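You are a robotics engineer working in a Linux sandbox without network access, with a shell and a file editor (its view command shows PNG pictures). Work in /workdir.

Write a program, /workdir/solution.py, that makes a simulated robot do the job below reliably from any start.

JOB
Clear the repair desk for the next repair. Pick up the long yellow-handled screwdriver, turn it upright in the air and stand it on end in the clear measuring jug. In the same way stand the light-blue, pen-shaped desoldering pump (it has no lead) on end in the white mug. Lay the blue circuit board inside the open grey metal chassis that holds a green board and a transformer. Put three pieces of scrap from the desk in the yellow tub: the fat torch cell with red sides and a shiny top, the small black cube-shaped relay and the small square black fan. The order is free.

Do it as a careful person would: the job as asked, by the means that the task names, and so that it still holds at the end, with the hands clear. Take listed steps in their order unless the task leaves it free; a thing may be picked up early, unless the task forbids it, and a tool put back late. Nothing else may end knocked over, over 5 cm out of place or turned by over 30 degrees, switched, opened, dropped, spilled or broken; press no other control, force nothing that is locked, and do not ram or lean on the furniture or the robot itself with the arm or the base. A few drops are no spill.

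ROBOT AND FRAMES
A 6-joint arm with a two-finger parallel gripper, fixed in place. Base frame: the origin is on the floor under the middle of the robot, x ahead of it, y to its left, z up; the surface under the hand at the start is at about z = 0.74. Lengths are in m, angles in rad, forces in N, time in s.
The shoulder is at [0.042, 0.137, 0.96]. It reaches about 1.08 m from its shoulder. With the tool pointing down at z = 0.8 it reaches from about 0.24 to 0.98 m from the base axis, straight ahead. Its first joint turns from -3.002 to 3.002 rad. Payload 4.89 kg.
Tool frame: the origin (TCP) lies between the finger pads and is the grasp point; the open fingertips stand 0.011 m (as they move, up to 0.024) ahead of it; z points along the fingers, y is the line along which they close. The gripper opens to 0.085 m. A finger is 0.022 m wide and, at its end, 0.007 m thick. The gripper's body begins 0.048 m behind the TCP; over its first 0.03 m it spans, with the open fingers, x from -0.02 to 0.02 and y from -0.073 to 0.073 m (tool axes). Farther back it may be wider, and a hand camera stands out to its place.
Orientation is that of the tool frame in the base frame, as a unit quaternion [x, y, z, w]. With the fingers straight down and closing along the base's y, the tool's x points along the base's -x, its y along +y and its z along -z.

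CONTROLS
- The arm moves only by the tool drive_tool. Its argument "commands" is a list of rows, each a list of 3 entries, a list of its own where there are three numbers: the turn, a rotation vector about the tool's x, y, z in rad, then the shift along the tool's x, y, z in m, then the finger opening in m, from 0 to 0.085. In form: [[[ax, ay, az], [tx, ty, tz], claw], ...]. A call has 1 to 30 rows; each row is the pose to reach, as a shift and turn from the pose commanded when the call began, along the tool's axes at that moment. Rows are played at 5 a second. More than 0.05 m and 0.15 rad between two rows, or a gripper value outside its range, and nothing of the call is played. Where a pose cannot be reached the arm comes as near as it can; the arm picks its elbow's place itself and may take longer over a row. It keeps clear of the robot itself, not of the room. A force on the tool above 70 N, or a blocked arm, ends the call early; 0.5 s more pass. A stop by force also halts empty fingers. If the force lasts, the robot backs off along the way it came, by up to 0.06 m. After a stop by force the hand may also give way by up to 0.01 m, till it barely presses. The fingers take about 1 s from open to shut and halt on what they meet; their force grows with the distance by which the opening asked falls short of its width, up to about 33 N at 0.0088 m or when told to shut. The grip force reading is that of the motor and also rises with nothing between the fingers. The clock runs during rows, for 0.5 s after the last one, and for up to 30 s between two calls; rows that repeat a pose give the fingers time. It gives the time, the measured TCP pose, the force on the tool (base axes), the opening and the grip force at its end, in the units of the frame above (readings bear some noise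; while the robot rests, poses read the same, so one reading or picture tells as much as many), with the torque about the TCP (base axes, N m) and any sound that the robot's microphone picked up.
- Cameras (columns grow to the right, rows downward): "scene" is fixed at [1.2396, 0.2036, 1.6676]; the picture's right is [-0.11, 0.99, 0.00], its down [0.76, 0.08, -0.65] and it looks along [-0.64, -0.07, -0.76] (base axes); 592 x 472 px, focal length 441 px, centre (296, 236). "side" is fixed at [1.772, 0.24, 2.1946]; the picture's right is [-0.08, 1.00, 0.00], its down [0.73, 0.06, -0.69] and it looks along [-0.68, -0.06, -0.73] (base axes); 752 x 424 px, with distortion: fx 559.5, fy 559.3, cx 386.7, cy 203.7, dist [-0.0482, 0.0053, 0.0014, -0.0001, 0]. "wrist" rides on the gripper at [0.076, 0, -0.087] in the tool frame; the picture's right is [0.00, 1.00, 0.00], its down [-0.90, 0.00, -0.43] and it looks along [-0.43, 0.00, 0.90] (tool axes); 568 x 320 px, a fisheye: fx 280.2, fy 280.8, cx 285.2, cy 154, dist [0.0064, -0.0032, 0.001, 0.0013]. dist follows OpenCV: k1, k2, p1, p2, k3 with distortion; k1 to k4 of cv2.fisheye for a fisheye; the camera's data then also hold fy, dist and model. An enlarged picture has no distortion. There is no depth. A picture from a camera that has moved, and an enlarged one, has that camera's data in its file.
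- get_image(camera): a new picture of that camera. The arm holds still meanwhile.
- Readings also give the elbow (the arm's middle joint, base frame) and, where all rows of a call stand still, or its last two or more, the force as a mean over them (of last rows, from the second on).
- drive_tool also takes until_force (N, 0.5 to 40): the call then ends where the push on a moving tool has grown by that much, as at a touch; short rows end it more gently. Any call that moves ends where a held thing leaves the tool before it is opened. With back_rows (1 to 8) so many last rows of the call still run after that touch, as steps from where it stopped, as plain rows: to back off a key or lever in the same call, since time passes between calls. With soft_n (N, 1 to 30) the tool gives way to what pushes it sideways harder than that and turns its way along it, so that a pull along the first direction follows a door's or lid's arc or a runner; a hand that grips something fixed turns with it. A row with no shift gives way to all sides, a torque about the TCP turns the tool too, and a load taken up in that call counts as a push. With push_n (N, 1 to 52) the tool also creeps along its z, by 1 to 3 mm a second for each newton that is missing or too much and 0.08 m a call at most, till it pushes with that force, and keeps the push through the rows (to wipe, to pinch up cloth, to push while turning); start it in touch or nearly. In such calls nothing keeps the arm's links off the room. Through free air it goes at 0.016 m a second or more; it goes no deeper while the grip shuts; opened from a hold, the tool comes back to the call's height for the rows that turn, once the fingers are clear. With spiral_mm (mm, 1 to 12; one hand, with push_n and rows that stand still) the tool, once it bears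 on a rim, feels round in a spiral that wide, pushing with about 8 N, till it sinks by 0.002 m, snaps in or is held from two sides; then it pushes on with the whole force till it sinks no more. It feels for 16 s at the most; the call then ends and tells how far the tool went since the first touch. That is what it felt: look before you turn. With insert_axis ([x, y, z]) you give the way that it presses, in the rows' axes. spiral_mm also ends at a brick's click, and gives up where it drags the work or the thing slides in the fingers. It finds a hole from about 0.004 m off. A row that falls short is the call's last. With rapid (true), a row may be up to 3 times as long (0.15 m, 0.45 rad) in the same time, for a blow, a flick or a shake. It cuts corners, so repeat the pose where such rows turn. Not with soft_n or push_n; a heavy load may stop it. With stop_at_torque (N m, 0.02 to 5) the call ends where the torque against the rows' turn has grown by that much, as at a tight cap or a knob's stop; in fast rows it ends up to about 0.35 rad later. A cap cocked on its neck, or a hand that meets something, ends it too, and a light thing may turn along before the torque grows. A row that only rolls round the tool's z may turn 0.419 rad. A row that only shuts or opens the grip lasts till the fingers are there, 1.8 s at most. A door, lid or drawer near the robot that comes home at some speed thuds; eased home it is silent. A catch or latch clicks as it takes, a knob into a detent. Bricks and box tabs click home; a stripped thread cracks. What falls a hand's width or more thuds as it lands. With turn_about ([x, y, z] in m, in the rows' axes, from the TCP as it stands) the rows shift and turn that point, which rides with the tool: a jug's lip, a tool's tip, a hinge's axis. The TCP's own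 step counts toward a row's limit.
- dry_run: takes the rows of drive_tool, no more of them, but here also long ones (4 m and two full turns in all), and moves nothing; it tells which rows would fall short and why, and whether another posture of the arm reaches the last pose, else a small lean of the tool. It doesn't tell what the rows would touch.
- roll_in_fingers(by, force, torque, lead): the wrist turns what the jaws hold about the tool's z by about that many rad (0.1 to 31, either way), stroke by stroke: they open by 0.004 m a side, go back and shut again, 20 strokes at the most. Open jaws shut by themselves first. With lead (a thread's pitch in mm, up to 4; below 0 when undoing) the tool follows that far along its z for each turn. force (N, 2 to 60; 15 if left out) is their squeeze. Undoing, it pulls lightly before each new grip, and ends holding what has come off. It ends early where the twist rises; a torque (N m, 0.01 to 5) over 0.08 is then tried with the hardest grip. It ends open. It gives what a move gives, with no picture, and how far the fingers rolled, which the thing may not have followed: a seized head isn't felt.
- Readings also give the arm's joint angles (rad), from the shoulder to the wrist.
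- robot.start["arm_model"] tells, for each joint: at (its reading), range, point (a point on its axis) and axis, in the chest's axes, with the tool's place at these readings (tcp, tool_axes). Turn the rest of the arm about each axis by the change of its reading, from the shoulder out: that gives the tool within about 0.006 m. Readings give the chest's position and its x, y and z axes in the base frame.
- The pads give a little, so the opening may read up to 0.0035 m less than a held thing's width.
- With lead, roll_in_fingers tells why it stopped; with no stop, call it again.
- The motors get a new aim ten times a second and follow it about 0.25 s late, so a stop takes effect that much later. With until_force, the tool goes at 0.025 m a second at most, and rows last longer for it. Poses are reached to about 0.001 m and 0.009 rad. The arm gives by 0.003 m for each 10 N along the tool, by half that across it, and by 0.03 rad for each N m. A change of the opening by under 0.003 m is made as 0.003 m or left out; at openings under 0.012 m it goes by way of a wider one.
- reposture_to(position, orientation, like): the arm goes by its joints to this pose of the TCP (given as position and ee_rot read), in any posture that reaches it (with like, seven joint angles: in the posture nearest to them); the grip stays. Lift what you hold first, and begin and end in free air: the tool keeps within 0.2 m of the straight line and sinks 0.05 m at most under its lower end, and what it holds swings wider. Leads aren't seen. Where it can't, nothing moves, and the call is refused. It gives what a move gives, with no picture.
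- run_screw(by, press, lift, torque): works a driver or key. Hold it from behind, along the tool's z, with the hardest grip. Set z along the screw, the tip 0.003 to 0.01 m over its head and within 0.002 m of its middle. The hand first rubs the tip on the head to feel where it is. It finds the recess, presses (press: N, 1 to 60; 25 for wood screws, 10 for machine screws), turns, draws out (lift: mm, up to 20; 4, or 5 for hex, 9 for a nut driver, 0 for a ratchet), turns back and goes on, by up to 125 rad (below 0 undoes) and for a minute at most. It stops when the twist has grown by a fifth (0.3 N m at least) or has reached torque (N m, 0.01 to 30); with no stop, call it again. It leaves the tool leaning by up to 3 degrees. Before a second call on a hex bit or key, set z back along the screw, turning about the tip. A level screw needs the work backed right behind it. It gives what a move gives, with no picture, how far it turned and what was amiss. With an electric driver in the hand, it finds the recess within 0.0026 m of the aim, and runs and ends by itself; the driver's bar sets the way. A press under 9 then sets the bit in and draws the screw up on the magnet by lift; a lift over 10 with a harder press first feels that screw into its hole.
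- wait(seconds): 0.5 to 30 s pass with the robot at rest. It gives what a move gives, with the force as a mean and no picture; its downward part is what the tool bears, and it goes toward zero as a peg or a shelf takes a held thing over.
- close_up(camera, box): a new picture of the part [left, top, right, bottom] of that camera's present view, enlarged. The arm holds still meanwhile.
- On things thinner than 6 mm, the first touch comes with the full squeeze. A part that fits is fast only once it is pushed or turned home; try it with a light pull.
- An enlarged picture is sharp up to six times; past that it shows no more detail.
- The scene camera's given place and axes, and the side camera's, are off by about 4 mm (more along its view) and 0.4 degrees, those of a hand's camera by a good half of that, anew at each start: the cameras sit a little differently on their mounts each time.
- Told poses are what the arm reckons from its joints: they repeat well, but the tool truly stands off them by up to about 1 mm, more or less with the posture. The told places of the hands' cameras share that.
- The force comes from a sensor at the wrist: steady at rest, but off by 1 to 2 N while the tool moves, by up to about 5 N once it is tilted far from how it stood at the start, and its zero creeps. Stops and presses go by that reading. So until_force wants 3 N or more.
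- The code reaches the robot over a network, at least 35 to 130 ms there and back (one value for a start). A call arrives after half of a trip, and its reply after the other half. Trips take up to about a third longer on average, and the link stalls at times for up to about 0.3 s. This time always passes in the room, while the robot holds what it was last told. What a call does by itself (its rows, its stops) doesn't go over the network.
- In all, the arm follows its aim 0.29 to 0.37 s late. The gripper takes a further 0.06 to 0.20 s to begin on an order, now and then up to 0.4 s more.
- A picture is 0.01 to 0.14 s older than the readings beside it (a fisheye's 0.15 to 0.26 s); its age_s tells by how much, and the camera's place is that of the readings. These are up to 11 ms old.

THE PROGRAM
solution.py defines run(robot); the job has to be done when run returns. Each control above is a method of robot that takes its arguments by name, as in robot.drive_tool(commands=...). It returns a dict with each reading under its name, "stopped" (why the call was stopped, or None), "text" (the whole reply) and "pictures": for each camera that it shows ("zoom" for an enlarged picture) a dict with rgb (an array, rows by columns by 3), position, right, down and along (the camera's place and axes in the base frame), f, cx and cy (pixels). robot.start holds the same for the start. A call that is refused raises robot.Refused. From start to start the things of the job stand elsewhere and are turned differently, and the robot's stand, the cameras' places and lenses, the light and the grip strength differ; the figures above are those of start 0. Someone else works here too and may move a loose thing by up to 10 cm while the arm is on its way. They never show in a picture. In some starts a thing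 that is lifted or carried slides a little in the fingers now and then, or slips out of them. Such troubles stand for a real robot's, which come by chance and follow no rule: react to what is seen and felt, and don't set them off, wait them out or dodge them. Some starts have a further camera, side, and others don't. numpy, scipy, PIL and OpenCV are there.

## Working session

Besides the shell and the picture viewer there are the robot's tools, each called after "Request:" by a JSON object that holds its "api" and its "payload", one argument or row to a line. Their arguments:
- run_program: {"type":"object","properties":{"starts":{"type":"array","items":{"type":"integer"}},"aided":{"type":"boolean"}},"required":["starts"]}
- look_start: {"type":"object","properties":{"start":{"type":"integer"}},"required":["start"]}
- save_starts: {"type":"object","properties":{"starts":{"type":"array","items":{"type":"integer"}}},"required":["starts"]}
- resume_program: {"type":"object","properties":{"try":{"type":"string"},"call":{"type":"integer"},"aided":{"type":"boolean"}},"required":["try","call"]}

Start 0 reads:
t: 0.0
position: [0.473, 0.1881, 1.0641]
ee_rot: [0.0, 1.0, 0.0, 0.0]
contact_force: [0.0, 0.0, 0.0]
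moment: [0.0, 0.0, 0.0]
grip_width: 0.0851
finger_force: 0.1
joint angles: [0.127, -0.12, 0.0, 1.887, 1.765, 1.571, 0.127]
elbow: [0.009, 0.0, 1.3819]
chest position: [0.0001, 0.0001, 0.96]
chest axes: [[1.0, 0.0, 0.0], [0.0, 1.0, 0.0], [0.0, 0.0, 1.0]]
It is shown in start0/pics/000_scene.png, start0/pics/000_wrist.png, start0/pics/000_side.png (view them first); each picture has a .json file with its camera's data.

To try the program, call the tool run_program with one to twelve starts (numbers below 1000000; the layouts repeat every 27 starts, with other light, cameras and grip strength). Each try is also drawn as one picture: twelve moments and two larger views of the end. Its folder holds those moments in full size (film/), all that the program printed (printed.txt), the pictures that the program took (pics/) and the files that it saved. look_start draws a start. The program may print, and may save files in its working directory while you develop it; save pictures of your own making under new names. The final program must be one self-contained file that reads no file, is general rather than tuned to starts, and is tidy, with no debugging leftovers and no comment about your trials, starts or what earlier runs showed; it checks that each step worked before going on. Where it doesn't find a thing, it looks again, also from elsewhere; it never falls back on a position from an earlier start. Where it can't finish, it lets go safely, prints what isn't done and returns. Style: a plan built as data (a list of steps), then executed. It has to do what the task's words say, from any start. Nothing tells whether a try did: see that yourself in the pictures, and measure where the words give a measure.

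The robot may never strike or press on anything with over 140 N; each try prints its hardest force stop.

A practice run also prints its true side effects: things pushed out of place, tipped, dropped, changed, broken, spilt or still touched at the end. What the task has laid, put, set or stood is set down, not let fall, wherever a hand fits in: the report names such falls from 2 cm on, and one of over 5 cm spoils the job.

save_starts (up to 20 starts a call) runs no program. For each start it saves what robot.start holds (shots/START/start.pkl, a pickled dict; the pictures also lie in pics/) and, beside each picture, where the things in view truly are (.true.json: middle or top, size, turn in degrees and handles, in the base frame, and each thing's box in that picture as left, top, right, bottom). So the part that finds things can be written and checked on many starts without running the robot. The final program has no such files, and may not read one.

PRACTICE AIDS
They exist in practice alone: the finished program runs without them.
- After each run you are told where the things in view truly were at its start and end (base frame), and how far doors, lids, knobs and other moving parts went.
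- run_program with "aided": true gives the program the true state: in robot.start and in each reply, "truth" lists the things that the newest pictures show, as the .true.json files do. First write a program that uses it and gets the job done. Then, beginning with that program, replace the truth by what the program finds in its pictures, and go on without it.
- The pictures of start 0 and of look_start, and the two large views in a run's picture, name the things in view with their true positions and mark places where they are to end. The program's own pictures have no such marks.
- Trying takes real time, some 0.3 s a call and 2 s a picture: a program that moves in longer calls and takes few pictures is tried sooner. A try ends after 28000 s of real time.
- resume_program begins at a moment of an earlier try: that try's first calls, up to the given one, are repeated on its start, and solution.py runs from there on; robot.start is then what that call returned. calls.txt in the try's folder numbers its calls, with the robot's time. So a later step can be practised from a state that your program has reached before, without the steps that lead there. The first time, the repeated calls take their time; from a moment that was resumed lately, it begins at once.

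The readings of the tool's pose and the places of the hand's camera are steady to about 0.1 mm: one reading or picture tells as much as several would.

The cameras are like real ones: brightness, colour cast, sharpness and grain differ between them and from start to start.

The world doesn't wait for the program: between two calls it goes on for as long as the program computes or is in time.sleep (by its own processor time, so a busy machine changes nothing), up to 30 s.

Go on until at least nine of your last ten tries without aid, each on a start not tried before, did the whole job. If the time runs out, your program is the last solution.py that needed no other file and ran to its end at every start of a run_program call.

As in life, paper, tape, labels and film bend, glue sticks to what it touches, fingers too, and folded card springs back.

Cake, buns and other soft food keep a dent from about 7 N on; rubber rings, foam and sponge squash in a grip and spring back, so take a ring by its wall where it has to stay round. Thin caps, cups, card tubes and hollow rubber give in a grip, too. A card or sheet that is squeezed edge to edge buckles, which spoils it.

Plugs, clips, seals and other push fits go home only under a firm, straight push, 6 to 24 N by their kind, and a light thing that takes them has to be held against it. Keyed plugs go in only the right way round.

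```bash
cd /workdir; ls -laR . | head -50; cat start0/pics/*.json; nproc; free -g; python3 -c "import cv2, scipy, numpy; print(cv2.__version__, scipy.__version__, numpy.__version__)"; pip list 2>/dev/null
```

```text
.:
total 16
drwxr-xr-x  4 agent agent 4096 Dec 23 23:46 .
drwxr-xr-x 22 root  root  4096 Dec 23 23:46 ..
drwxr-xr-x  2 agent agent 4096 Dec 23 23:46 pics
drwxr-xr-x  3 agent agent 4096 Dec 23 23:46 start0

./pics:
total 8
drwxr-xr-x 2 agent agent 4096 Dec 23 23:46 .
drwxr-xr-x 4 agent agent 4096 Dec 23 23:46 ..

./start0:
total 12
drwxr-xr-x 3 agent agent 4096 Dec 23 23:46 .
drwxr-xr-x 4 agent agent 4096 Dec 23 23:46 ..
drwxr-xr-x 2 agent agent 4096 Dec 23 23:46 pics

./start0/pics:
total 1316
drwxr-xr-x 2 agent agent   4096 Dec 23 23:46 .
drwxr-xr-x 3 agent agent   4096 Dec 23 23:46 ..
-rw-r--r-- 1 agent agent    197 Jan  1  1970 000_scene.json
-rw-r--r-- 1 agent agent 430866 Jan  1  1970 000_scene.png
-rw-r--r-- 1 agent agent    274 Jan  1  1970 000_side.json
-rw-r--r-- 1 agent agent 571196 Jan  1  1970 000_side.png
-rw-r--r-- 1 agent agent    271 Jan  1  1970 000_wrist.json
-rw-r--r-- 1 agent agent 316491 Jan  1  1970 000_wrist.png
{"position": [1.2396, 0.2036, 1.6676], "right": [-0.1111, 0.9938, 0.0], "down": [0.7583, 0.0848, -0.6464], "along": [-0.6424, -0.0718, -0.763], "f": 441.0, "cx": 296.0, "cy": 236.0, "age_s": 0.047}{"position": [1.772, 0.24, 2.1946], "right": [-0.0809, 0.9967, 0.0], "down": [0.7255, 0.0589, -0.6856], "along": [-0.6834, -0.0555, -0.7279], "f": 559.5, "cx": 386.7, "cy": 203.7, "fy": 559.3, "dist": [-0.0482, 0.0053, 0.0014, -0.0001, 0], "model": "radial", "age_s": 0.021}{"position": [0.3964, 0.1882, 1.1505], "right": [-0.0013, 1.0, -0.0002], "down": [0.9026, 0.0012, 0.4304], "along": [0.4304, 0.0004, -0.9026], "f": 280.2, "cx": 285.2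, "cy": 154.0, "fy": 280.8, "dist": [0.0064, -0.0032, 0.001, 0.0013], "model": "fisheye", "age_s": 0.225}2
               total        used        free      shared  buff/cache   available
Mem:               3           0           3           0           0           3
Swap:              0           0           0
4.12.0 1.16.1 2.3.5
```

View /workdir/start0/pics/000_scene.png

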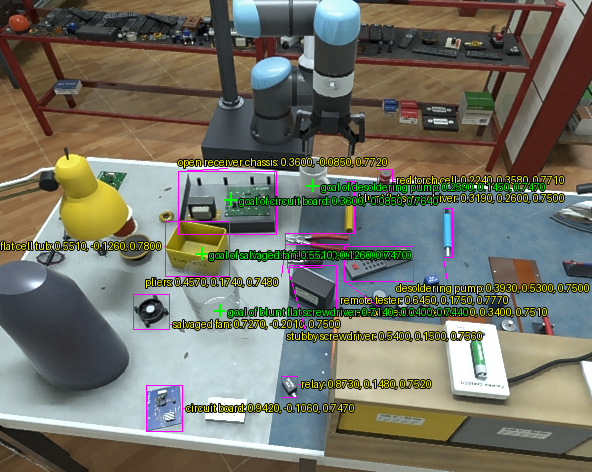

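View /workdir/start0/pics/000_wrist.png

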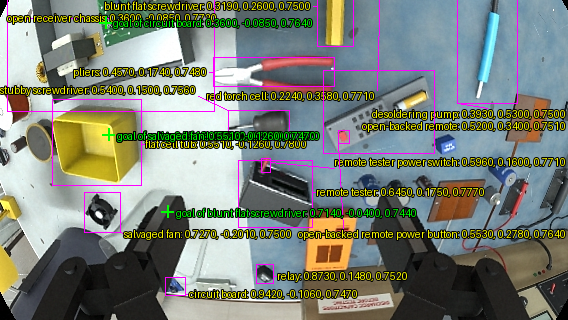

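View /workdir/start0/pics/000_side.png

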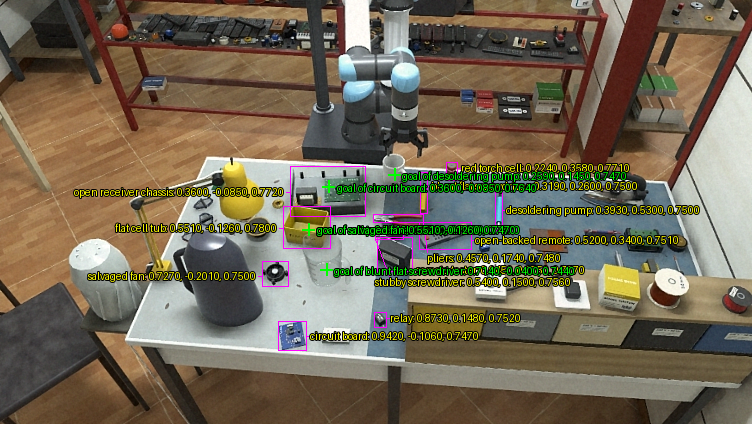

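Request:
{"api": "save_starts", "payload": {
  "starts": [0,1,2,3,4,5,6,7,8,9,10,11,12,13,14,15,16,17,18,19]
}}

```text
shots/0: start.pkl, pics/000_scene.true.json, pics/000_wrist.true.json, pics/000_side.true.json
shots/1: start.pkl, pics/000_scene.true.json, pics/000_wrist.true.json, pics/000_side.true.json
shots/2: start.pkl, pics/000_scene.true.json, pics/000_wrist.true.json, pics/000_side.true.json
shots/3: start.pkl, pics/000_scene.true.json, pics/000_wrist.true.json, pics/000_side.true.json
shots/4: start.pkl, pics/000_scene.true.json, pics/000_wrist.true.json, pics/000_side.true.json
shots/5: start.pkl, pics/000_scene.true.json, pics/000_wrist.true.json, pics/000_side.true.json
shots/6: start.pkl, pics/000_scene.true.json, pics/000_wrist.true.json, pics/000_side.true.json
shots/7: start.pkl, pics/000_scene.true.json, pics/000_wrist.true.json, pics/000_side.true.json
shots/8: start.pkl, pics/000_scene.true.json, pics/000_wrist.true.json, pics/000_side.true.json
shots/9: start.pkl, pics/000_scene.true.json, pics/000_wrist.true.json, pics/000_side.true.json
shots/10: start.pkl, pics/000_scene.true.json, pics/000_wrist.true.json, pics/000_side.true.json
shots/11: start.pkl, pics/000_scene.true.json, pics/000_wrist.true.json, pics/000_side.true.json
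shots/12: start.pkl, pics/000_scene.true.json, pics/000_wrist.true.json, pics/000_side.true.json
shots/13: start.pkl, pics/000_scene.true.json, pics/000_wrist.true.json, pics/000_side.true.json
shots/14: start.pkl, pics/000_scene.true.json, pics/000_wrist.true.json, pics/000_side.true.json
shots/15: start.pkl, pics/000_scene.true.json, pics/000_wrist.true.json, pics/000_side.true.json
shots/16: start.pkl, pics/000_scene.true.json, pics/000_wrist.true.json, pics/000_side.true.json
shots/17: start.pkl, pics/000_scene.true.json, pics/000_wrist.true.json, pics/000_side.true.json
shots/18: start.pkl, pics/000_scene.true.json, pics/000_wrist.true.json, pics/000_side.true.json
shots/19: start.pkl, pics/000_scene.true.json, pics/000_wrist.true.json, pics/000_side.true.json
```

```bash
cd /workdir; ls -R shots/0; cat shots/0/pics/000_scene.true.json; echo; python3 -c "
import pickle
d=pickle.load(open('shots/0/start.pkl','rb'))
for k,v in d.items():
    if k=='pictures':
        for c,p in v.items(): print(c,{a:(b.shape if a=='rgb' else b) for a,b in p.items()})
    else: print(k,repr(v))
"; python3 --version; python3 -c "import torch" ; python3 -c "import sklearn"; python3 -c "import matplotlib"; which gcc g++ cc
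```

```text
shots/0:
pics
start.pkl

shots/0/pics:
000_scene.json
000_scene.png
000_scene.true.json
000_side.json
000_side.png
000_side.true.json
000_wrist.json
000_wrist.png
000_wrist.true.json
{"time_s": 0.0, "things": [{"name": "red torch cell", "centre": [0.224, 0.358, 0.771], "size": [0.033, 0.033, 0.062], "yaw": 78.0, "tilt": 0, "foot_top_z": [0.74, 0.801], "box": [377, 169, 392, 191]}, {"name": "flat cell tub", "centre": [0.551, -0.126, 0.78], "size": [0.13, 0.1, 0.08], "yaw": 83.0, "tilt": 0, "foot_top_z": [0.74, 0.82], "box": [165, 221, 229, 276]}, {"name": "blunt flat screwdriver", "centre": [0.319, 0.26, 0.75], "size": [0.202, 0.024, 0.021], "yaw": 180.0, "tilt": 0, "foot_top_z": [0.74, 0.761], "handles": [[0.375, 0.26, 0.75]], "box": [345, 181, 354, 233]}, {"name": "jug", "top": [0.714, -0.04, 0.744], "size": [0.072, 0.072], "yaw": 59.0}, {"name": "desoldering pump", "centre": [0.393, 0.53, 0.75], "size": [0.18, 0.019, 0.019], "yaw": -5.0, "tilt": 0, "foot_top_z": [0.74, 0.759], "box": [443, 208, 452, 257]}, {"name": "test mug", "top": [0.259, 0.145, 0.747], "size": [0.051, 0.051], "yaw": 44.0}, {"name": "circuit board", "centre": [0.942, -0.106, 0.747], "size": [0.082, 0.069, 0.015], "yaw": 19.0, "tilt": 0, "foot_top_z": [0.74, 0.755], "box": [146, 385, 182, 431]}, {"name": "open receiver chassis", "centre": [0.36, -0.085, 0.772], "size": [0.26, 0.2, 0.064], "yaw": -82.0, "tilt": 0, "foot_top_z": [0.74, 0.804], "box": [178, 171, 276, 234]}, {"name": "relay", "centre": [0.873, 0.148, 0.752], "size": [0.044, 0.022, 0.024], "yaw": 39.0, "tilt": 0, "foot_top_z": [0.74, 0.764], "box": [281, 376, 297, 397]}, {"name": "salvaged fan", "centre": [0.727, -0.201, 0.75], "size": [0.06, 0.06, 0.02], "yaw": 137.0, "tilt": 0, "foot_top_z": [0.74, 0.76], "box": [133, 294,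 169, 329]}, {"name": "pliers", "centre": [0.457, 0.174, 0.748], "size": [0.173, 0.04, 0.016], "yaw": -90.0, "tilt": 1, "foot_top_z": [0.738, 0.757], "handles": [[0.465, 0.214, 0.747]], "box": [285, 233, 349, 244]}, {"name": "stubby screwdriver", "centre": [0.54, 0.15, 0.756], "size": [0.095, 0.036, 0.033], "yaw": -80.0, "tilt": 0, "foot_top_z": [0.74, 0.773], "handles": [[0.535, 0.176, 0.756]], "box": [287, 252, 323, 267]}, {"name": "remote tester power switch", "centre": [0.596, 0.16, 0.771], "handles": [[0.591, 0.163, 0.769]], "moves": "turns", "axis": [0.42, 0.91, 0.0], "pivot": [0.608, 0.155, 0.776], "now": -0.0, "shut_open": [0.0, 44.0]}, {"name": "open-backed remote power button", "centre": [0.553, 0.278, 0.764], "handles": [[0.553, 0.278, 0.767]], "moves": "slides", "axis": [0.0, 0.0, -1.0], "now": -0.0, "shut_open": [0.0, 0.003]}, {"name": "remote tester", "centre": [0.645, 0.175, 0.777], "size": [0.1, 0.05, 0.075], "yaw": -115.0, "tilt": 0, "foot_top_z": [0.74, 0.815], "box": [289, 265, 336, 313]}, {"name": "open-backed remote", "centre": [0.52, 0.34, 0.751], "size": [0.05, 0.18, 0.023], "yaw": -152.0, "tilt": 0, "foot_top_z": [0.74, 0.763], "box": [344, 246, 413, 281]}]}
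stopped None
text 't: 0.0\nposition: [0.473, 0.1881, 1.0641]\nee_rot: [0.0, 1.0, 0.0, 0.0]\ncontact_force: [0.0, 0.0, 0.0]\nmoment: [0.0, 0.0, 0.0]\ngrip_width: 0.0851\nfinger_force: 0.1\njoint angles: [0.127, -0.12, 0.0, 1.887, 1.765, 1.571, 0.127]\nelbow: [0.009, 0.0, 1.3819]\nchest position: [0.0001, 0.0001, 0.96]\nchest axes: [[1.0, 0.0, 0.0], [0.0, 1.0, 0.0], [0.0, 0.0, 1.0]]'
t 0.0
position [0.473, 0.1881, 1.0641]
ee_rot [0.0, 1.0, 0.0, 0.0]
contact_force [0.0, 0.0, 0.0]
moment [0.0, 0.0, 0.0]
grip_width 0.0851
finger_force 0.1
joint angles [0.127, -0.12, 0.0, 1.887, 1.765, 1.571, 0.127]
elbow [0.009, 0.0, 1.3819]
chest position [0.0001, 0.0001, 0.96]
chest axes [[1.0, 0.0, 0.0], [0.0, 1.0, 0.0], [0.0, 0.0, 1.0]]
scene {'position': array([1.2396, 0.2036, 1.6676]), 'right': array([-0.1111,  0.9938,  0.    ]), 'down': array([ 0.7583,  0.0848, -0.6464]), 'along': array([-0.6424, -0.0718, -0.763 ]), 'f': 441.0, 'cx': 296.0, 'cy': 236.0, 'age_s': 0.047, 'rgb': (472, 592, 3)}
wrist {'position': array([0.3964, 0.1882, 1.1505]), 'right': array([-1.3e-03,  1.0e+00, -2.0e-04]), 'down': array([0.9026, 0.0012, 0.4304]), 'along': array([ 4.304e-01,  4.000e-04, -9.026e-01]), 'f': 280.2, 'cx': 285.2, 'cy': 154.0, 'fy': 280.8, 'dist': array([ 0.0064, -0.0032,  0.001 ,  0.0013]), 'model': 'fisheye', 'age_s': 0.225, 'rgb': (320, 568, 3)}
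side {'position': array([1.772 , 0.24  , 2.1946]), 'right': array([-0.0809,  0.9967,  0.    ]), 'down': array([ 0.7255,  0.0589, -0.6856]), 'along': array([-0.6834, -0.0555, -0.7279]), 'f': 559.5, 'cx': 386.7, 'cy': 203.7, 'fy': 559.3, 'dist': array([-0.0482,  0.0053,  0.0014, -0.0001,  0.    ]), 'model': 'radial', 'age_s': 0.021, 'rgb': (424, 752, 3)}
arm_model {'at': [0.12758, -0.12025, 0.0, 1.886, 1.76523, 1.57062, 0.12828], 'range': [[-2.96706, 2.96706], [-1.65806, 1.95477], [0.0, 0.0], [0.03491, 2.86234], [-1.15192, 4.76475], [-2.96706, 2.96706], [-3.05433, 3.05433]], 'point': [[0.06, 0.0, 0.0], [0.0424, 0.1369, 0.0], [0.0424, 0.1369, 0.0], [0.0085, 0.0005, 0.4219], [0.39, 0.0494, 0.346], [0.3738, 0.1754, 0.346], [0.4729, 0.1881, 0.2459]], 'axis': [[0.0, 0.0, 1.0], [-0.1273, 0.9919, 0.0], [0.0, 0.0, 0.0], [-0.1273, 0.9919, 0.0], [0.1273, -0.9919, 0.0], [-0.9919, -0.1273, 0.0006], [-0.0006, 0.0001, -1.0]], 'slides': [False, False, False, False, False, False, False], 'tcp': [0.4729, 0.1881, 0.1039], 'tool_axes': [[-1.0, 0.0006, 0.0006], [0.0006, 1.0, 0.0001], [-0.0006, 0.0001, -1.0]]}
Python 3.13.15Traceback (most recent call last):
  File "<string>", line 1, in <module>
    import torch
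ModuleNotFoundError: No module named 'torch'
Traceback (most recent call last):
  File "<string>", line 1, in <module>
    import sklearn
ModuleNotFoundError: No module named 'sklearn'
Traceback (most recent call last):
  File "<string>", line 1, in <module>
    import matplotlib
ModuleNotFoundError: No module named 'matplotlib'
which: no gcc in (/usr/local/sbin:/usr/local/bin:/usr/sbin:/usr/bin:/sbin:/bin)
which: no g++ in (/usr/local/sbin:/usr/local/bin:/usr/sbin:/usr/bin:/sbin:/bin)
which: no cc in (/usr/local/sbin:/usr/local/bin:/usr/sbin:/usr/bin:/sbin:/bin)
```

```bash
cd /workdir; mkdir -p v; cat > summ.py <<'E'
import json,glob,sys,pickle
import numpy as np
def truth(s):
    T={}
    for c in ['scene','side','wrist']:
        try: d=json.load(open(f'shots/{s}/pics/000_{c}.true.json'))
        except: continue
        for t in d['things']: T.setdefault(t['name'],t)
    return T
if __name__=='__main__':
  S=sorted(int(x.split('/')[1]) for x in glob.glob('shots/*'))
  names=set()
  for s in S: names|=set(truth(s))
  print(names)
  for n in ["red torch cell","flat cell tub","blunt flat screwdriver","jug","desoldering pump","test mug","circuit board","open receiver chassis","relay","salvaged fan"]:
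    print(n)
    for s in S:
        t=truth(s).get(n)
        if t: print('  ',s,t.get('centre',t.get('top')),t['size'],t['yaw'],t.get('tilt'),t.get('foot_top_z'),t.get('handles',''))
        else: print('  ',s,None)
  for s in S:
    d=pickle.load(open(f'shots/{s}/start.pkl','rb'))
    print(s,d['position'],d['chest position'],[(c,p['position'].round(2).tolist(),p['f'],p['rgb'].shape[:2]) for c,p in d['pictures'].items()])
E
python3 summ.py
python3 -c "
import cv2,numpy as np
for k in range(0,20,4):
    ims=[cv2.resize(cv2.imread(f'shots/{s}/pics/000_scene.png'),(888,708),interpolation=cv2.INTER_CUBIC) for s in range(k,k+4)]
    cv2.imwrite(f'v/sc{k}.png',np.vstack([np.hstack(ims[:2]),np.hstack(ims[2:])]))
"
```

```text
{'yellow penlight cell', 'thick copper wire spool', 'test mug', 'reservoir capacitor', 'measuring jug', 'medium capacitor', 'relay', 'pliers', 'circuit board', 'desoldering pump', 'stubby screwdriver', 'jug', 'yellow clamp lamp top switch', 'speaker driver', 'salvaged fan', 'open receiver chassis', 'open-backed remote', 'large capacitor', 'ring choke', 'red torch cell', 'blunt flat screwdriver', 'blue torch cell', 'open-backed remote power button', 'dead steam cleaner', 'remote tester power switch', 'flat cell tub', 'remote tester', 'capacitor tester test button'}
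red torch cell
   0 [0.224, 0.358, 0.771] [0.033, 0.033, 0.062] 78.0 0 [0.74, 0.801] 
   1 [0.427, -0.295, 0.771] [0.033, 0.033, 0.062] -52.0 0 [0.74, 0.801] 
   2 [0.197, 0.628, 0.771] [0.033, 0.033, 0.062] -21.0 0 [0.74, 0.801] 
   3 [0.417, 0.554, 0.771] [0.033, 0.033, 0.062] -160.0 0 [0.74, 0.801] 
   4 [0.328, 0.105, 0.771] [0.033, 0.033, 0.062] 104.0 0 [0.74, 0.801] 
   5 [0.262, -0.135, 0.771] [0.033, 0.033, 0.062] 92.0 0 [0.74, 0.801] 
   6 [0.395, 0.341, 0.771] [0.033, 0.033, 0.062] -45.0 0 [0.74, 0.801] 
   7 [0.242, 0.584, 0.771] [0.033, 0.033, 0.062] 129.0 0 [0.74, 0.801] 
   8 [0.371, -0.003, 0.771] [0.033, 0.033, 0.062] -156.0 0 [0.74, 0.801] 
   9 [0.265, 0.37, 0.771] [0.033, 0.033, 0.062] 40.0 0 [0.74, 0.801] 
   10 [0.39, -0.141, 0.771] [0.033, 0.033, 0.062] 77.0 0 [0.74, 0.801] 
   11 [0.03, 0.585, 0.771] [0.033, 0.033, 0.062] -166.0 0 [0.74, 0.801] 
   12 [0.143, 0.645, 0.771] [0.033, 0.033, 0.062] 151.0 0 [0.74, 0.801] 
   13 [0.285, 0.354, 0.771] [0.033, 0.033, 0.062] -177.0 0 [0.74, 0.801] 
   14 [0.244, 0.555, 0.771] [0.033, 0.033, 0.062] -46.0 0 [0.74, 0.801] 
   15 [0.245, 0.483, 0.771] [0.033, 0.033, 0.062] 119.0 0 [0.74, 0.801] 
   16 [0.534, 0.431, 0.771] [0.033, 0.033, 0.062] 139.0 0 [0.74, 0.801] 
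   17 [0.179, 0.39, 0.771] [0.033, 0.033, 0.062] -44.0 0 [0.74, 0.801] 
   18 [0.276, -0.084, 0.771] [0.033, 0.033, 0.062] 98.0 0 [0.74, 0.801] 
   19 [0.392, 0.058, 0.771] [0.033, 0.033, 0.062] 72.0 0 [0.74, 0.801] 
flat cell tub
   0 [0.551, -0.126, 0.78] [0.13, 0.1, 0.08] 83.0 0 [0.74, 0.82] 
   1 [0.291, -0.734, 0.78] [0.13, 0.1, 0.08] 152.0 0 [0.74, 0.82] 
   2 [0.695, 0.244, 0.78] [0.13, 0.1, 0.08] -145.0 0 [0.74, 0.82] 
   3 [0.6, -0.01, 0.78] [0.13, 0.1, 0.08] -90.0 0 [0.74, 0.82] 
   4 [0.778, -0.35, 0.78] [0.13, 0.1, 0.08] 83.0 0 [0.74, 0.82] 
   5 [0.662, -0.473, 0.78] [0.13, 0.1, 0.08] 84.0 0 [0.74, 0.82] 
   6 [0.673, -0.286, 0.78] [0.13, 0.1, 0.08] 135.0 0 [0.74, 0.82] 
   7 [0.585, -0.038, 0.78] [0.13, 0.1, 0.08] 70.0 0 [0.74, 0.82] 
   8 [0.62, -0.494, 0.78] [0.13, 0.1, 0.08] 75.0 0 [0.74, 0.82] 
   9 [0.764, 0.223, 0.78] [0.13, 0.1, 0.08] 43.0 0 [0.74, 0.82] 
   10 [0.278, -0.739, 0.78] [0.13, 0.1, 0.08] -104.0 0 [0.74, 0.82] 
   11 [0.699, 0.31, 0.78] [0.13, 0.1, 0.08] 6.0 0 [0.74, 0.82] 
   12 [0.69, 0.276, 0.78] [0.13, 0.1, 0.08] 115.0 0 [0.74, 0.82] 
   13 [0.694, 0.173, 0.78] [0.13, 0.1, 0.08] -43.0 0 [0.74, 0.82] 
   14 [0.604, -0.029, 0.78] [0.13, 0.1, 0.08] 48.0 0 [0.74, 0.82] 
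   15 [0.768, 0.206, 0.78] [0.13, 0.1, 0.08] 29.0 0 [0.74, 0.82] 
   16 [0.65, -0.16, 0.78] [0.13, 0.1, 0.08] -90.0 0 [0.74, 0.82] 
   17 [0.753, 0.309, 0.78] [0.13, 0.1, 0.08] 130.0 0 [0.74, 0.82] 
   18 [0.805, -0.348, 0.78] [0.13, 0.1, 0.08] 0.0 0 [0.74, 0.82] 
   19 [0.75, -0.36, 0.78] [0.13, 0.1, 0.08] -90.0 0 [0.74, 0.82] 
blunt flat screwdriver
   0 [0.319, 0.26, 0.75] [0.202, 0.024, 0.021] 180.0 0 [0.74, 0.761] [[0.375, 0.26, 0.75]]
   1 [0.392, -0.221, 0.75] [0.202, 0.024, 0.021] -154.0 0 [0.74, 0.761] [[0.442, -0.197, 0.75]]
   2 [0.254, 0.339, 0.75] [0.202, 0.024, 0.021] -135.0 0 [0.74, 0.761] [[0.293, 0.378, 0.75]]
   3 [0.329, 0.47, 0.75] [0.202, 0.024, 0.021] 72.0 0 [0.74, 0.761] [[0.312, 0.417, 0.75]]
   4 [0.419, 0.06, 0.75] [0.202, 0.024, 0.021] 180.0 0 [0.74, 0.761] [[0.475, 0.06, 0.75]]
   5 [0.369, -0.09, 0.75] [0.202, 0.024, 0.021] 180.0 0 [0.74, 0.761] [[0.425, -0.09, 0.75]]
   6 [0.492, 0.239, 0.75] [0.202, 0.024, 0.021] -86.0 0 [0.74, 0.761] [[0.488, 0.295, 0.75]]
   7 [0.264, 0.328, 0.75] [0.202, 0.024, 0.021] -3.0 0 [0.74, 0.761] [[0.208, 0.331, 0.75]]
   8 [0.369, -0.09, 0.75] [0.202, 0.024, 0.021] 180.0 0 [0.74, 0.761] [[0.425, -0.09, 0.75]]
   9 [0.289, 0.303, 0.75] [0.202, 0.024, 0.021] -135.0 0 [0.74, 0.761] [[0.329, 0.343, 0.75]]
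   10 [0.339, -0.254, 0.75] [0.202, 0.024, 0.021] 135.0 0 [0.74, 0.761] [[0.378, -0.293, 0.75]]
   11 [0.193, 0.253, 0.75] [0.202, 0.024, 0.021] 120.0 0 [0.74, 0.761] [[0.221, 0.205, 0.75]]
   12 [0.183, 0.339, 0.75] [0.202, 0.024, 0.021] -135.0 0 [0.74, 0.761] [[0.223, 0.378, 0.75]]
   13 [0.223, 0.312, 0.75] [0.202, 0.024, 0.021] -54.0 0 [0.74, 0.761] [[0.19, 0.357, 0.75]]
   14 [0.23, 0.41, 0.75] [0.202, 0.024, 0.021] 102.0 0 [0.74, 0.761] [[0.241, 0.355, 0.75]]
   15 [0.18, 0.416, 0.75] [0.202, 0.024, 0.021] -23.0 0 [0.74, 0.761] [[0.128, 0.438, 0.75]]
   16 [0.408, 0.304, 0.75] [0.202, 0.024, 0.021] 91.0 0 [0.74, 0.761] [[0.409, 0.248, 0.75]]
   17 [0.143, 0.357, 0.75] [0.202, 0.024, 0.021] -48.0 0 [0.74, 0.761] [[0.105, 0.398, 0.75]]
   18 [0.369, 0.01, 0.75] [0.202, 0.024, 0.021] 180.0 0 [0.74, 0.761] [[0.425, 0.01, 0.75]]
   19 [0.469, 0.01, 0.75] [0.202, 0.024, 0.021] 180.0 0 [0.74, 0.761] [[0.525, 0.01, 0.75]]
jug
   0 [0.714, -0.04, 0.744] [0.072, 0.072] 59.0 None None 
   1 [0.452, -0.638, 0.744] [0.072, 0.072] -135.0 None None 
   2 [0.638, 0.452, 0.744] [0.072, 0.072] -45.0 None None 
   3 [0.671, 0.168, 0.744] [0.072, 0.072] -90.0 None None 
   4 [0.771, -0.132, 0.744] [0.072, 0.072] -90.0 None None 
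   5 [0.721, -0.282, 0.744] [0.072, 0.072] -90.0 None None 
   6 [0.771, -0.082, 0.744] [0.072, 0.072] -90.0 None None 
   7 [0.671, 0.168, 0.744] [0.072, 0.072] -90.0 None None 
   8 None
   9 [0.673, 0.416, 0.744] [0.072, 0.072] -45.0 None None 
   10 [0.452, -0.638, 0.744] [0.072, 0.072] -135.0 None None 
   11 [0.61, 0.463, 0.744] [0.072, 0.072] 46.0 None None 
   12 [0.602, 0.437, 0.744] [0.072, 0.072] 45.0 None None 
   13 [0.638, 0.381, 0.744] [0.072, 0.072] -45.0 None None 
   14 [0.671, 0.168, 0.744] [0.072, 0.072] -90.0 None None 
   15 [0.697, 0.335, 0.744] [0.072, 0.072] -134.0 None None 
   16 [0.721, 0.018, 0.744] [0.072, 0.072] -90.0 None None 
   17 [0.567, 0.452, 0.744] [0.072, 0.072] -45.0 None None 
   18 [0.721, -0.182, 0.744] [0.072, 0.072] -90.0 None None 
   19 [0.858, -0.214, 0.744] [0.072, 0.072] 177.0 None None 
desoldering pump
   0 [0.393, 0.53, 0.75] [0.18, 0.019, 0.019] -5.0 0 [0.74, 0.759] 
   1 [0.549, -0.102, 0.75] [0.18, 0.019, 0.019] 161.0 0 [0.74, 0.759] 
   2 [0.123, 0.512, 0.75] [0.18, 0.019, 0.019] -135.0 0 [0.74, 0.759] 
   3 [0.219, 0.613, 0.75] [0.18, 0.019, 0.019] 66.0 0 [0.74, 0.759] 
   4 [0.406, 0.239, 0.75] [0.18, 0.019, 0.019] 158.0 0 [0.74, 0.759] 
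   5 [0.338, 0.181, 0.75] [0.18, 0.019, 0.019] 78.0 0 [0.74, 0.759] 
   6 [0.3, 0.326, 0.75] [0.18, 0.019, 0.019] -98.0 0 [0.74, 0.759] 
   7 [0.33, 0.585, 0.75] [0.18, 0.019, 0.019] -71.0 0 [0.74, 0.759] 
   8 [0.306, 0.086, 0.75] [0.18, 0.019, 0.019] 172.0 0 [0.74, 0.759] 
   9 [0.099, 0.49, 0.75] [0.18, 0.019, 0.019] 55.0 0 [0.74, 0.759] 
   10 [0.51, -0.03, 0.75] [0.18, 0.019, 0.019] 33.0 0 [0.74, 0.759] 
   11 [0.009, 0.464, 0.75] [0.18, 0.019, 0.019] -28.0 0 [0.74, 0.759] 
   12 [0.075, 0.507, 0.75] [0.18, 0.019, 0.019] -104.0 0 [0.74, 0.759] 
   13 [0.022, 0.405, 0.75] [0.18, 0.019, 0.019] -54.0 0 [0.74, 0.759] 
   14 [0.307, 0.486, 0.75] [0.18, 0.019, 0.019] 100.0 0 [0.74, 0.759] 
   15 [0.013, 0.452, 0.75] [0.18, 0.019, 0.019] -57.0 0 [0.74, 0.759] 
   16 [0.276, 0.427, 0.75] [0.18, 0.019, 0.019] 53.0 0 [0.74, 0.759] 
   17 [-0.006, 0.525, 0.75] [0.18, 0.019, 0.019] 117.0 0 [0.74, 0.759] 
   18 [0.317, 0.23, 0.75] [0.18, 0.019, 0.019] 65.0 0 [0.74, 0.759] 
   19 [0.505, 0.163, 0.75] [0.18, 0.019, 0.019] 161.0 0 [0.74, 0.759] 
test mug
   0 [0.259, 0.145, 0.747] [0.051, 0.051] 44.0 None None 
   1 [0.204, -0.284, 0.787] [0.116, 0.078, 0.095] -9.0 0 [0.74, 0.835] [[0.257, -0.293, 0.795]]
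   2 None
   3 [0.243, 0.3, 0.747] [0.051, 0.051] -77.0 None None 
   4 [0.426, -0.019, 0.747] [0.051, 0.051] -105.0 None None 
   5 [0.402, 0.009, 0.747] [0.051, 0.051] 175.0 None None 
   6 [0.376, -0.016, 0.787] [0.116, 0.078, 0.095] 103.0 0 [0.74, 0.835] [[0.364, 0.037, 0.795]]
   7 [0.32, 0.25, 0.747] [0.051, 0.051] -90.0 None None 
   8 None
   9 [0.31, 0.181, 0.747] [0.051, 0.051] -135.0 None None 
   10 [0.17, -0.276, 0.747] [0.051, 0.051] 46.0 None None 
   11 [0.234, 0.354, 0.747] [0.051, 0.051] 129.0 None None 
   12 None
   13 [0.297, 0.129, 0.747] [0.051, 0.051] 25.0 None None 
   14 [0.336, 0.336, 0.747] [0.051, 0.051] -87.0 None None 
   15 [0.304, 0.187, 0.747] [0.051, 0.051] 87.0 None None 
   16 [0.345, 0.09, 0.787] [0.116, 0.078, 0.095] 106.0 0 [0.74, 0.835] [[0.331, 0.142, 0.795]]
   17 [0.272, 0.197, 0.747] [0.051, 0.051] 171.0 None None 
   18 [0.361, -0.076, 0.747] [0.051, 0.051] 11.0 None None 
   19 [0.507, -0.109, 0.747] [0.051, 0.051] 80.0 None None 
circuit board
   0 [0.942, -0.106, 0.747] [0.082, 0.069, 0.015] 19.0 0 [0.74, 0.755] 
   1 [0.242, -0.918, 0.747] [0.082, 0.069, 0.015] -164.0 0 [0.74, 0.755] 
   2 [0.88, 0.208, 0.747] [0.082, 0.069, 0.015] 137.0 0 [0.74, 0.755] 
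   3 [0.86, -0.01, 0.747] [0.082, 0.069, 0.015] 96.0 0 [0.74, 0.755] 
   4 [0.912, -0.107, 0.747] [0.082, 0.069, 0.015] -173.0 0 [0.74, 0.755] 
   5 [0.758, -0.633, 0.747] [0.082, 0.069, 0.015] -87.0 0 [0.74, 0.755] 
   6 [0.79, -0.439, 0.747] [0.082, 0.069, 0.015] -112.0 0 [0.74, 0.755] 
   7 [0.728, -0.111, 0.747] [0.082, 0.069, 0.015] 72.0 0 [0.74, 0.755] 
   8 [0.87, -0.372, 0.747] [0.082, 0.069, 0.015] -73.0 0 [0.74, 0.755] 
   9 [0.748, 0.604, 0.747] [0.082, 0.069, 0.015] 169.0 0 [0.74, 0.755] 
   10 [0.248, -0.937, 0.747] [0.082, 0.069, 0.015] 48.0 0 [0.74, 0.755] 
   11 [0.856, 0.433, 0.747] [0.082, 0.069, 0.015] -39.0 0 [0.74, 0.755] 
   12 [0.746, 0.397, 0.747] [0.082, 0.069, 0.015] 50.0 0 [0.74, 0.755] 
   13 [0.835, 0.291, 0.747] [0.082, 0.069, 0.015] 27.0 0 [0.74, 0.755] 
   14 [0.806, -0.032, 0.747] [0.082, 0.069, 0.015] 172.0 0 [0.74, 0.755] 
   15 [0.772, 0.513, 0.747] [0.082, 0.069, 0.015] -132.0 0 [0.74, 0.755] 
   16 [0.843, -0.155, 0.747] [0.082, 0.069, 0.015] 54.0 0 [0.74, 0.755] 
   17 [0.643, 0.582, 0.747] [0.082, 0.069, 0.015] 34.0 0 [0.74, 0.755] 
   18 [1.0, -0.341, 0.747] [0.082, 0.069, 0.015] 34.0 0 [0.74, 0.755] 
   19 [0.869, -0.389, 0.747] [0.082, 0.069, 0.015] -148.0 0 [0.74, 0.755] 
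open receiver chassis
   0 [0.36, -0.085, 0.772] [0.26, 0.2, 0.064] -82.0 0 [0.74, 0.804] 
   1 [0.124, -0.527, 0.772] [0.26, 0.2, 0.064] -127.0 0 [0.74, 0.804] 
   2 [0.499, 0.112, 0.772] [0.26, 0.2, 0.064] 44.0 0 [0.74, 0.804] 
   3 [0.37, 0.033, 0.772] [0.26, 0.2, 0.064] -14.0 0 [0.74, 0.804] 
   4 [0.43, -0.285, 0.772] [0.26, 0.2, 0.064] -95.0 0 [0.74, 0.804] 
   5 [0.327, -0.384, 0.772] [0.26, 0.2, 0.064] -78.0 0 [0.74, 0.804] 
   6 [0.427, -0.243, 0.772] [0.26, 0.2, 0.064] -6.0 0 [0.74, 0.804] 
   7 [0.36, 0.015, 0.772] [0.26, 0.2, 0.064] -82.0 0 [0.74, 0.804] 
   8 [0.41, -0.435, 0.772] [0.26, 0.2, 0.064] -82.0 0 [0.74, 0.804] 
   9 [0.562, 0.088, 0.772] [0.26, 0.2, 0.064] -37.0 0 [0.74, 0.804] 
   10 [0.106, -0.544, 0.772] [0.26, 0.2, 0.064] -46.0 0 [0.74, 0.804] 
   11 [0.436, 0.117, 0.772] [0.26, 0.2, 0.064] 133.0 0 [0.74, 0.804] 
   12 [0.423, 0.113, 0.772] [0.26, 0.2, 0.064] 40.0 0 [0.74, 0.804] 
   13 [0.496, 0.069, 0.772] [0.26, 0.2, 0.064] -138.0 0 [0.74, 0.804] 
   14 [0.36, 0.015, 0.772] [0.26, 0.2, 0.064] -82.0 0 [0.74, 0.804] 
   15 [0.562, 0.088, 0.772] [0.26, 0.2, 0.064] -37.0 0 [0.74, 0.804] 
   16 [0.41, -0.135, 0.772] [0.26, 0.2, 0.064] -82.0 0 [0.74, 0.804] 
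   17 [0.416, 0.029, 0.772] [0.26, 0.2, 0.064] -47.0 0 [0.74, 0.804] 
   18 [0.332, -0.276, 0.772] [0.26, 0.2, 0.064] -2.0 0 [0.74, 0.804] 
   19 [0.435, -0.324, 0.772] [0.26, 0.2, 0.064] 97.0 0 [0.74, 0.804] 
relay
   0 [0.873, 0.148, 0.752] [0.044, 0.022, 0.024] 39.0 0 [0.74, 0.764] 
   1 [0.399, -0.925, 0.752] [0.044, 0.022, 0.024] 158.0 0 [0.74, 0.764] 
   2 [0.72, 0.543, 0.752] [0.044, 0.022, 0.024] 51.0 0 [0.74, 0.764] 
   3 [0.688, -0.103, 0.752] [0.044, 0.022, 0.024] -123.0 0 [0.74, 0.764] 
   4 [0.962, 0.004, 0.752] [0.044, 0.022, 0.024] 177.0 0 [0.74, 0.764] 
   5 [0.821, -0.444, 0.752] [0.044, 0.022, 0.024] 16.0 0 [0.74, 0.764] 
   6 [0.801, -0.325, 0.752] [0.044, 0.022, 0.024] -105.0 0 [0.74, 0.764] 
   7 [0.752, -0.003, 0.752] [0.044, 0.022, 0.024] -93.0 0 [0.74, 0.764] 
   8 [0.938, -0.176, 0.752] [0.044, 0.022, 0.024] -114.0 0 [0.74, 0.764] 
   9 [0.875, 0.271, 0.752] [0.044, 0.022, 0.024] 116.0 0 [0.74, 0.764] 
   10 [0.499, -0.925, 0.752] [0.044, 0.022, 0.024] -148.0 0 [0.74, 0.764] 
   11 [0.578, 0.643, 0.752] [0.044, 0.022, 0.024] 86.0 0 [0.74, 0.764] 
   12 [0.751, 0.554, 0.752] [0.044, 0.022, 0.024] 20.0 0 [0.74, 0.764] 
   13 [0.697, 0.58, 0.752] [0.044, 0.022, 0.024] 75.0 0 [0.74, 0.764] 
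   14 [0.783, 0.211, 0.752] [0.044, 0.022, 0.024] -168.0 0 [0.74, 0.764] 
   15 [0.697, 0.544, 0.752] [0.044, 0.022, 0.024] 97.0 0 [0.74, 0.764] 
   16 [0.742, -0.274, 0.752] [0.044, 0.022, 0.024] -79.0 0 [0.74, 0.764] 
   17 [0.884, 0.433, 0.752] [0.044, 0.022, 0.024] 97.0 0 [0.74, 0.764] 
   18 [0.916, -0.244, 0.752] [0.044, 0.022, 0.024] 163.0 0 [0.74, 0.764] 
   19 [0.944, -0.092, 0.752] [0.044, 0.022, 0.024] -9.0 0 [0.74, 0.764] 
salvaged fan
   0 [0.727, -0.201, 0.75] [0.06, 0.06, 0.02] 137.0 0 [0.74, 0.76] 
   1 [0.515, -0.741, 0.75] [0.06, 0.06, 0.02] -89.0 0 [0.74, 0.76] 
   2 [0.821, 0.418, 0.75] [0.06, 0.06, 0.02] -58.0 0 [0.74, 0.76] 
   3 [0.832, 0.187, 0.75] [0.06, 0.06, 0.02] 22.0 0 [0.74, 0.76] 
   4 [0.974, -0.273, 0.75] [0.06, 0.06, 0.02] 26.0 0 [0.74, 0.76] 
   5 [0.916, -0.498, 0.75] [0.06, 0.06, 0.02] 65.0 0 [0.74, 0.76] 
   6 [1.048, -0.312, 0.75] [0.06, 0.06, 0.02] -92.0 0 [0.74, 0.76] 
   7 [0.842, -0.015, 0.75] [0.06, 0.06, 0.02] 109.0 0 [0.74, 0.76] 
   8 [0.957, -0.494, 0.75] [0.06, 0.06, 0.02] -19.0 0 [0.74, 0.76] 
   9 [0.892, 0.368, 0.75] [0.06, 0.06, 0.02] -121.0 0 [0.74, 0.76] 
   10 [0.6, -0.751, 0.75] [0.06, 0.06, 0.02] -137.0 0 [0.74, 0.76] 
   11 [0.74, 0.607, 0.75] [0.06, 0.06, 0.02] -20.0 0 [0.74, 0.76] 
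   12 [0.867, 0.536, 0.75] [0.06, 0.06, 0.02] -54.0 0 [0.74, 0.76] 
   13 [0.962, 0.459, 0.75] [0.06, 0.06, 0.02] 179.0 0 [0.74, 0.76] 
   14 [0.947, 0.02, 0.75] [0.06, 0.06, 0.02] 103.0 0 [0.74, 0.76] 
   15 [0.977, 0.433, 0.75] [0.06, 0.06, 0.02] -29.0 0 [0.74, 0.76] 
   16 [1.014, -0.135, 0.75] [0.06, 0.06, 0.02] 45.0 0 [0.74, 0.76] 
   17 [0.886, 0.565, 0.75] [0.06, 0.06, 0.02] 48.0 0 [0.74, 0.76] 
   18 [0.904, -0.158, 0.75] [0.06, 0.06, 0.02] 96.0 0 [0.74, 0.76] 
   19 [1.036, -0.327, 0.75] [0.06, 0.06, 0.02] -9.0 0 [0.74, 0.76] 
0 [0.473, 0.1881, 1.0641] [0.0001, 0.0001, 0.96] [('scene', [1.24, 0.2, 1.67], 441.0, (472, 592)), ('wrist', [0.4, 0.19, 1.15], 280.2, (320, 568)), ('side', [1.77, 0.24, 2.19], 559.5, (424, 752))]
1 [0.4453, -0.2022, 1.109] [-0.0001, -0.0, 0.9601] [('scene', [1.08, -0.52, 1.66], 442.3, (472, 592)), ('wrist', [0.37, -0.2, 1.2], 280.2, (320, 568)), ('side', [-0.33, -0.42, 1.7], 559.5, (424, 752))]
2 [0.2072, 0.5991, 1.054] [0.0, 0.0, 0.96] [('scene', [0.59, 0.96, 1.68], 448.9, (472, 592)), ('wrist', [0.13, 0.6, 1.14], 280.2, (320, 568)), ('side', [1.31, 0.15, 1.94], 469.0, (424, 752))]
3 [0.3078, 0.4739, 1.1206] [0.0, -0.0001, 0.96] [('scene', [1.22, 0.32, 1.64], 542.5, (472, 592)), ('wrist', [0.23, 0.47, 1.21], 280.2, (320, 568)), ('side', [1.77, 0.35, 2.14], 559.5, (424, 752))]
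4 [0.4434, -0.4238, 1.0485] [-0.0001, 0.0002, 0.9599] [('scene', [1.18, -0.14, 1.69], 398.0, (472, 592)), ('wrist', [0.37, -0.42, 1.14], 280.2, (320, 568)), ('side', [0.37, 0.54, 1.69], 456.3, (424, 752))]
5 [0.1963, -0.3964, 1.0441] [0.0, 0.0001, 0.96] [('scene', [1.19, -0.08, 1.73], 456.6, (472, 592)), ('wrist', [0.12, -0.4, 1.13], 280.2, (320, 568)), ('side', [0.99, -0.98, 2.0], 443.8, (424, 752))]
6 [0.4301, 0.198, 1.1338] [-0.0, -0.0, 0.9602] [('scene', [1.25, 0.3, 1.73], 442.5, (472, 592)), ('wrist', [0.35, 0.2, 1.22], 280.2, (320, 568)), ('side', [1.14, -0.54, 1.73], 340.3, (424, 752))]
7 [0.5434, -0.1386, 1.1345] [0.0001, 0.0001, 0.9601] [('scene', [1.26, 0.78, 1.88], 648.4, (472, 592)), ('wrist', [0.47, -0.14, 1.22], 280.2, (320, 568)), ('side', [1.15, 0.09, 1.64], 381.1, (424, 752))]
8 [0.5601, -0.0266, 1.1143] [-0.0001, -0.0001, 0.96] [('scene', [1.2, -0.56, 1.66], 391.7, (472, 592)), ('wrist', [0.49, -0.03, 1.2], 280.2, (320, 568)), ('side', [-0.05, -0.67, 1.66], 556.6, (424, 752))]
9 [0.5229, 0.3044, 1.129] [0.0, 0.0001, 0.9601] [('scene', [-0.18, 0.95, 2.02], 648.4, (472, 592)), ('wrist', [0.45, 0.3, 1.22], 280.2, (320, 568)), ('side', [0.9, 0.85, 1.74], 435.2, (424, 752))]
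10 [0.2196, -0.398, 1.0512] [0.0, 0.0002, 0.96] [('scene', [0.68, 0.17, 1.74], 408.6, (472, 592)), ('wrist', [0.14, -0.4, 1.14], 280.2, (320, 568)), ('side', [0.3, -1.35, 2.01], 471.6, (424, 752))]
11 [0.5333, 0.1728, 1.1176] [0.0002, 0.0, 0.96] [('scene', [1.09, 0.4, 1.67], 379.5, (472, 592)), ('wrist', [0.46, 0.17, 1.2], 280.2, (320, 568)), ('side', [1.09, 1.15, 1.83], 559.5, (424, 752))]
12 [0.5879, 0.1221, 1.129] [-0.0001, 0.0001, 0.96] [('scene', [1.02, 0.81, 1.62], 432.9, (472, 592)), ('wrist', [0.51, 0.12, 1.22], 280.2, (320, 568)), ('side', [0.62, 1.37, 1.86], 559.5, (424, 752))]
13 [0.4607, 0.4093, 1.1048] [-0.0, 0.0001, 0.9599] [('scene', [1.13, 0.91, 1.53], 479.4, (472, 592)), ('wrist', [0.38, 0.41, 1.19], 280.2, (320, 568)), ('side', [0.3, -0.55, 1.49], 509.5, (424, 752))]
14 [0.2181, 0.4913, 1.1399] [-0.0001, 0.0001, 0.9598] [('scene', [1.26, 0.48, 1.57], 523.4, (472, 592)), ('wrist', [0.14, 0.49, 1.23], 280.2, (320, 568)), ('side', [1.74, -0.4, 2.04], 559.5, (424, 752))]
15 [0.3635, 0.3549, 1.0636] [-0.0002, -0.0001, 0.9599] [('scene', [0.95, 1.07, 1.55], 498.3, (472, 592)), ('wrist', [0.29, 0.35, 1.15], 280.2, (320, 568)), ('side', [1.29, 0.49, 1.55], 366.4, (424, 752))]
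16 [0.3772, 0.3871, 1.0793] [-0.0, -0.0, 0.9599] [('scene', [1.28, 0.32, 1.65], 517.2, (472, 592)), ('wrist', [0.3, 0.39, 1.17], 280.2, (320, 568)), ('side', [1.04, -0.51, 1.62], 367.6, (424, 752))]
17 [0.4178, 0.3377, 1.0945] [-0.0, 0.0001, 0.9602] [('scene', [0.92, 1.04, 1.59], 493.8, (472, 592)), ('wrist', [0.34, 0.34, 1.18], 280.2, (320, 568)), ('side', [1.46, 0.51, 1.82], 476.4, (424, 752))]
18 [0.4281, -0.0877, 1.0525] [-0.0001, 0.0001, 0.9599] [('scene', [1.21, -0.4, 1.7], 376.5, (472, 592)), ('wrist', [0.35, -0.09, 1.14], 280.2, (320, 568)), ('side', [1.75, -0.7, 2.14], 559.5, (424, 752))]
19 [0.5599, -0.1487, 1.0903] [-0.0, -0.0, 0.96] [('scene', [1.43, -0.28, 1.46], 450.4, (472, 592)), ('wrist', [0.48, -0.15, 1.18], 280.2, (320, 568)), ('side', [1.07, -0.81, 1.47], 439.6, (424, 752))]
```

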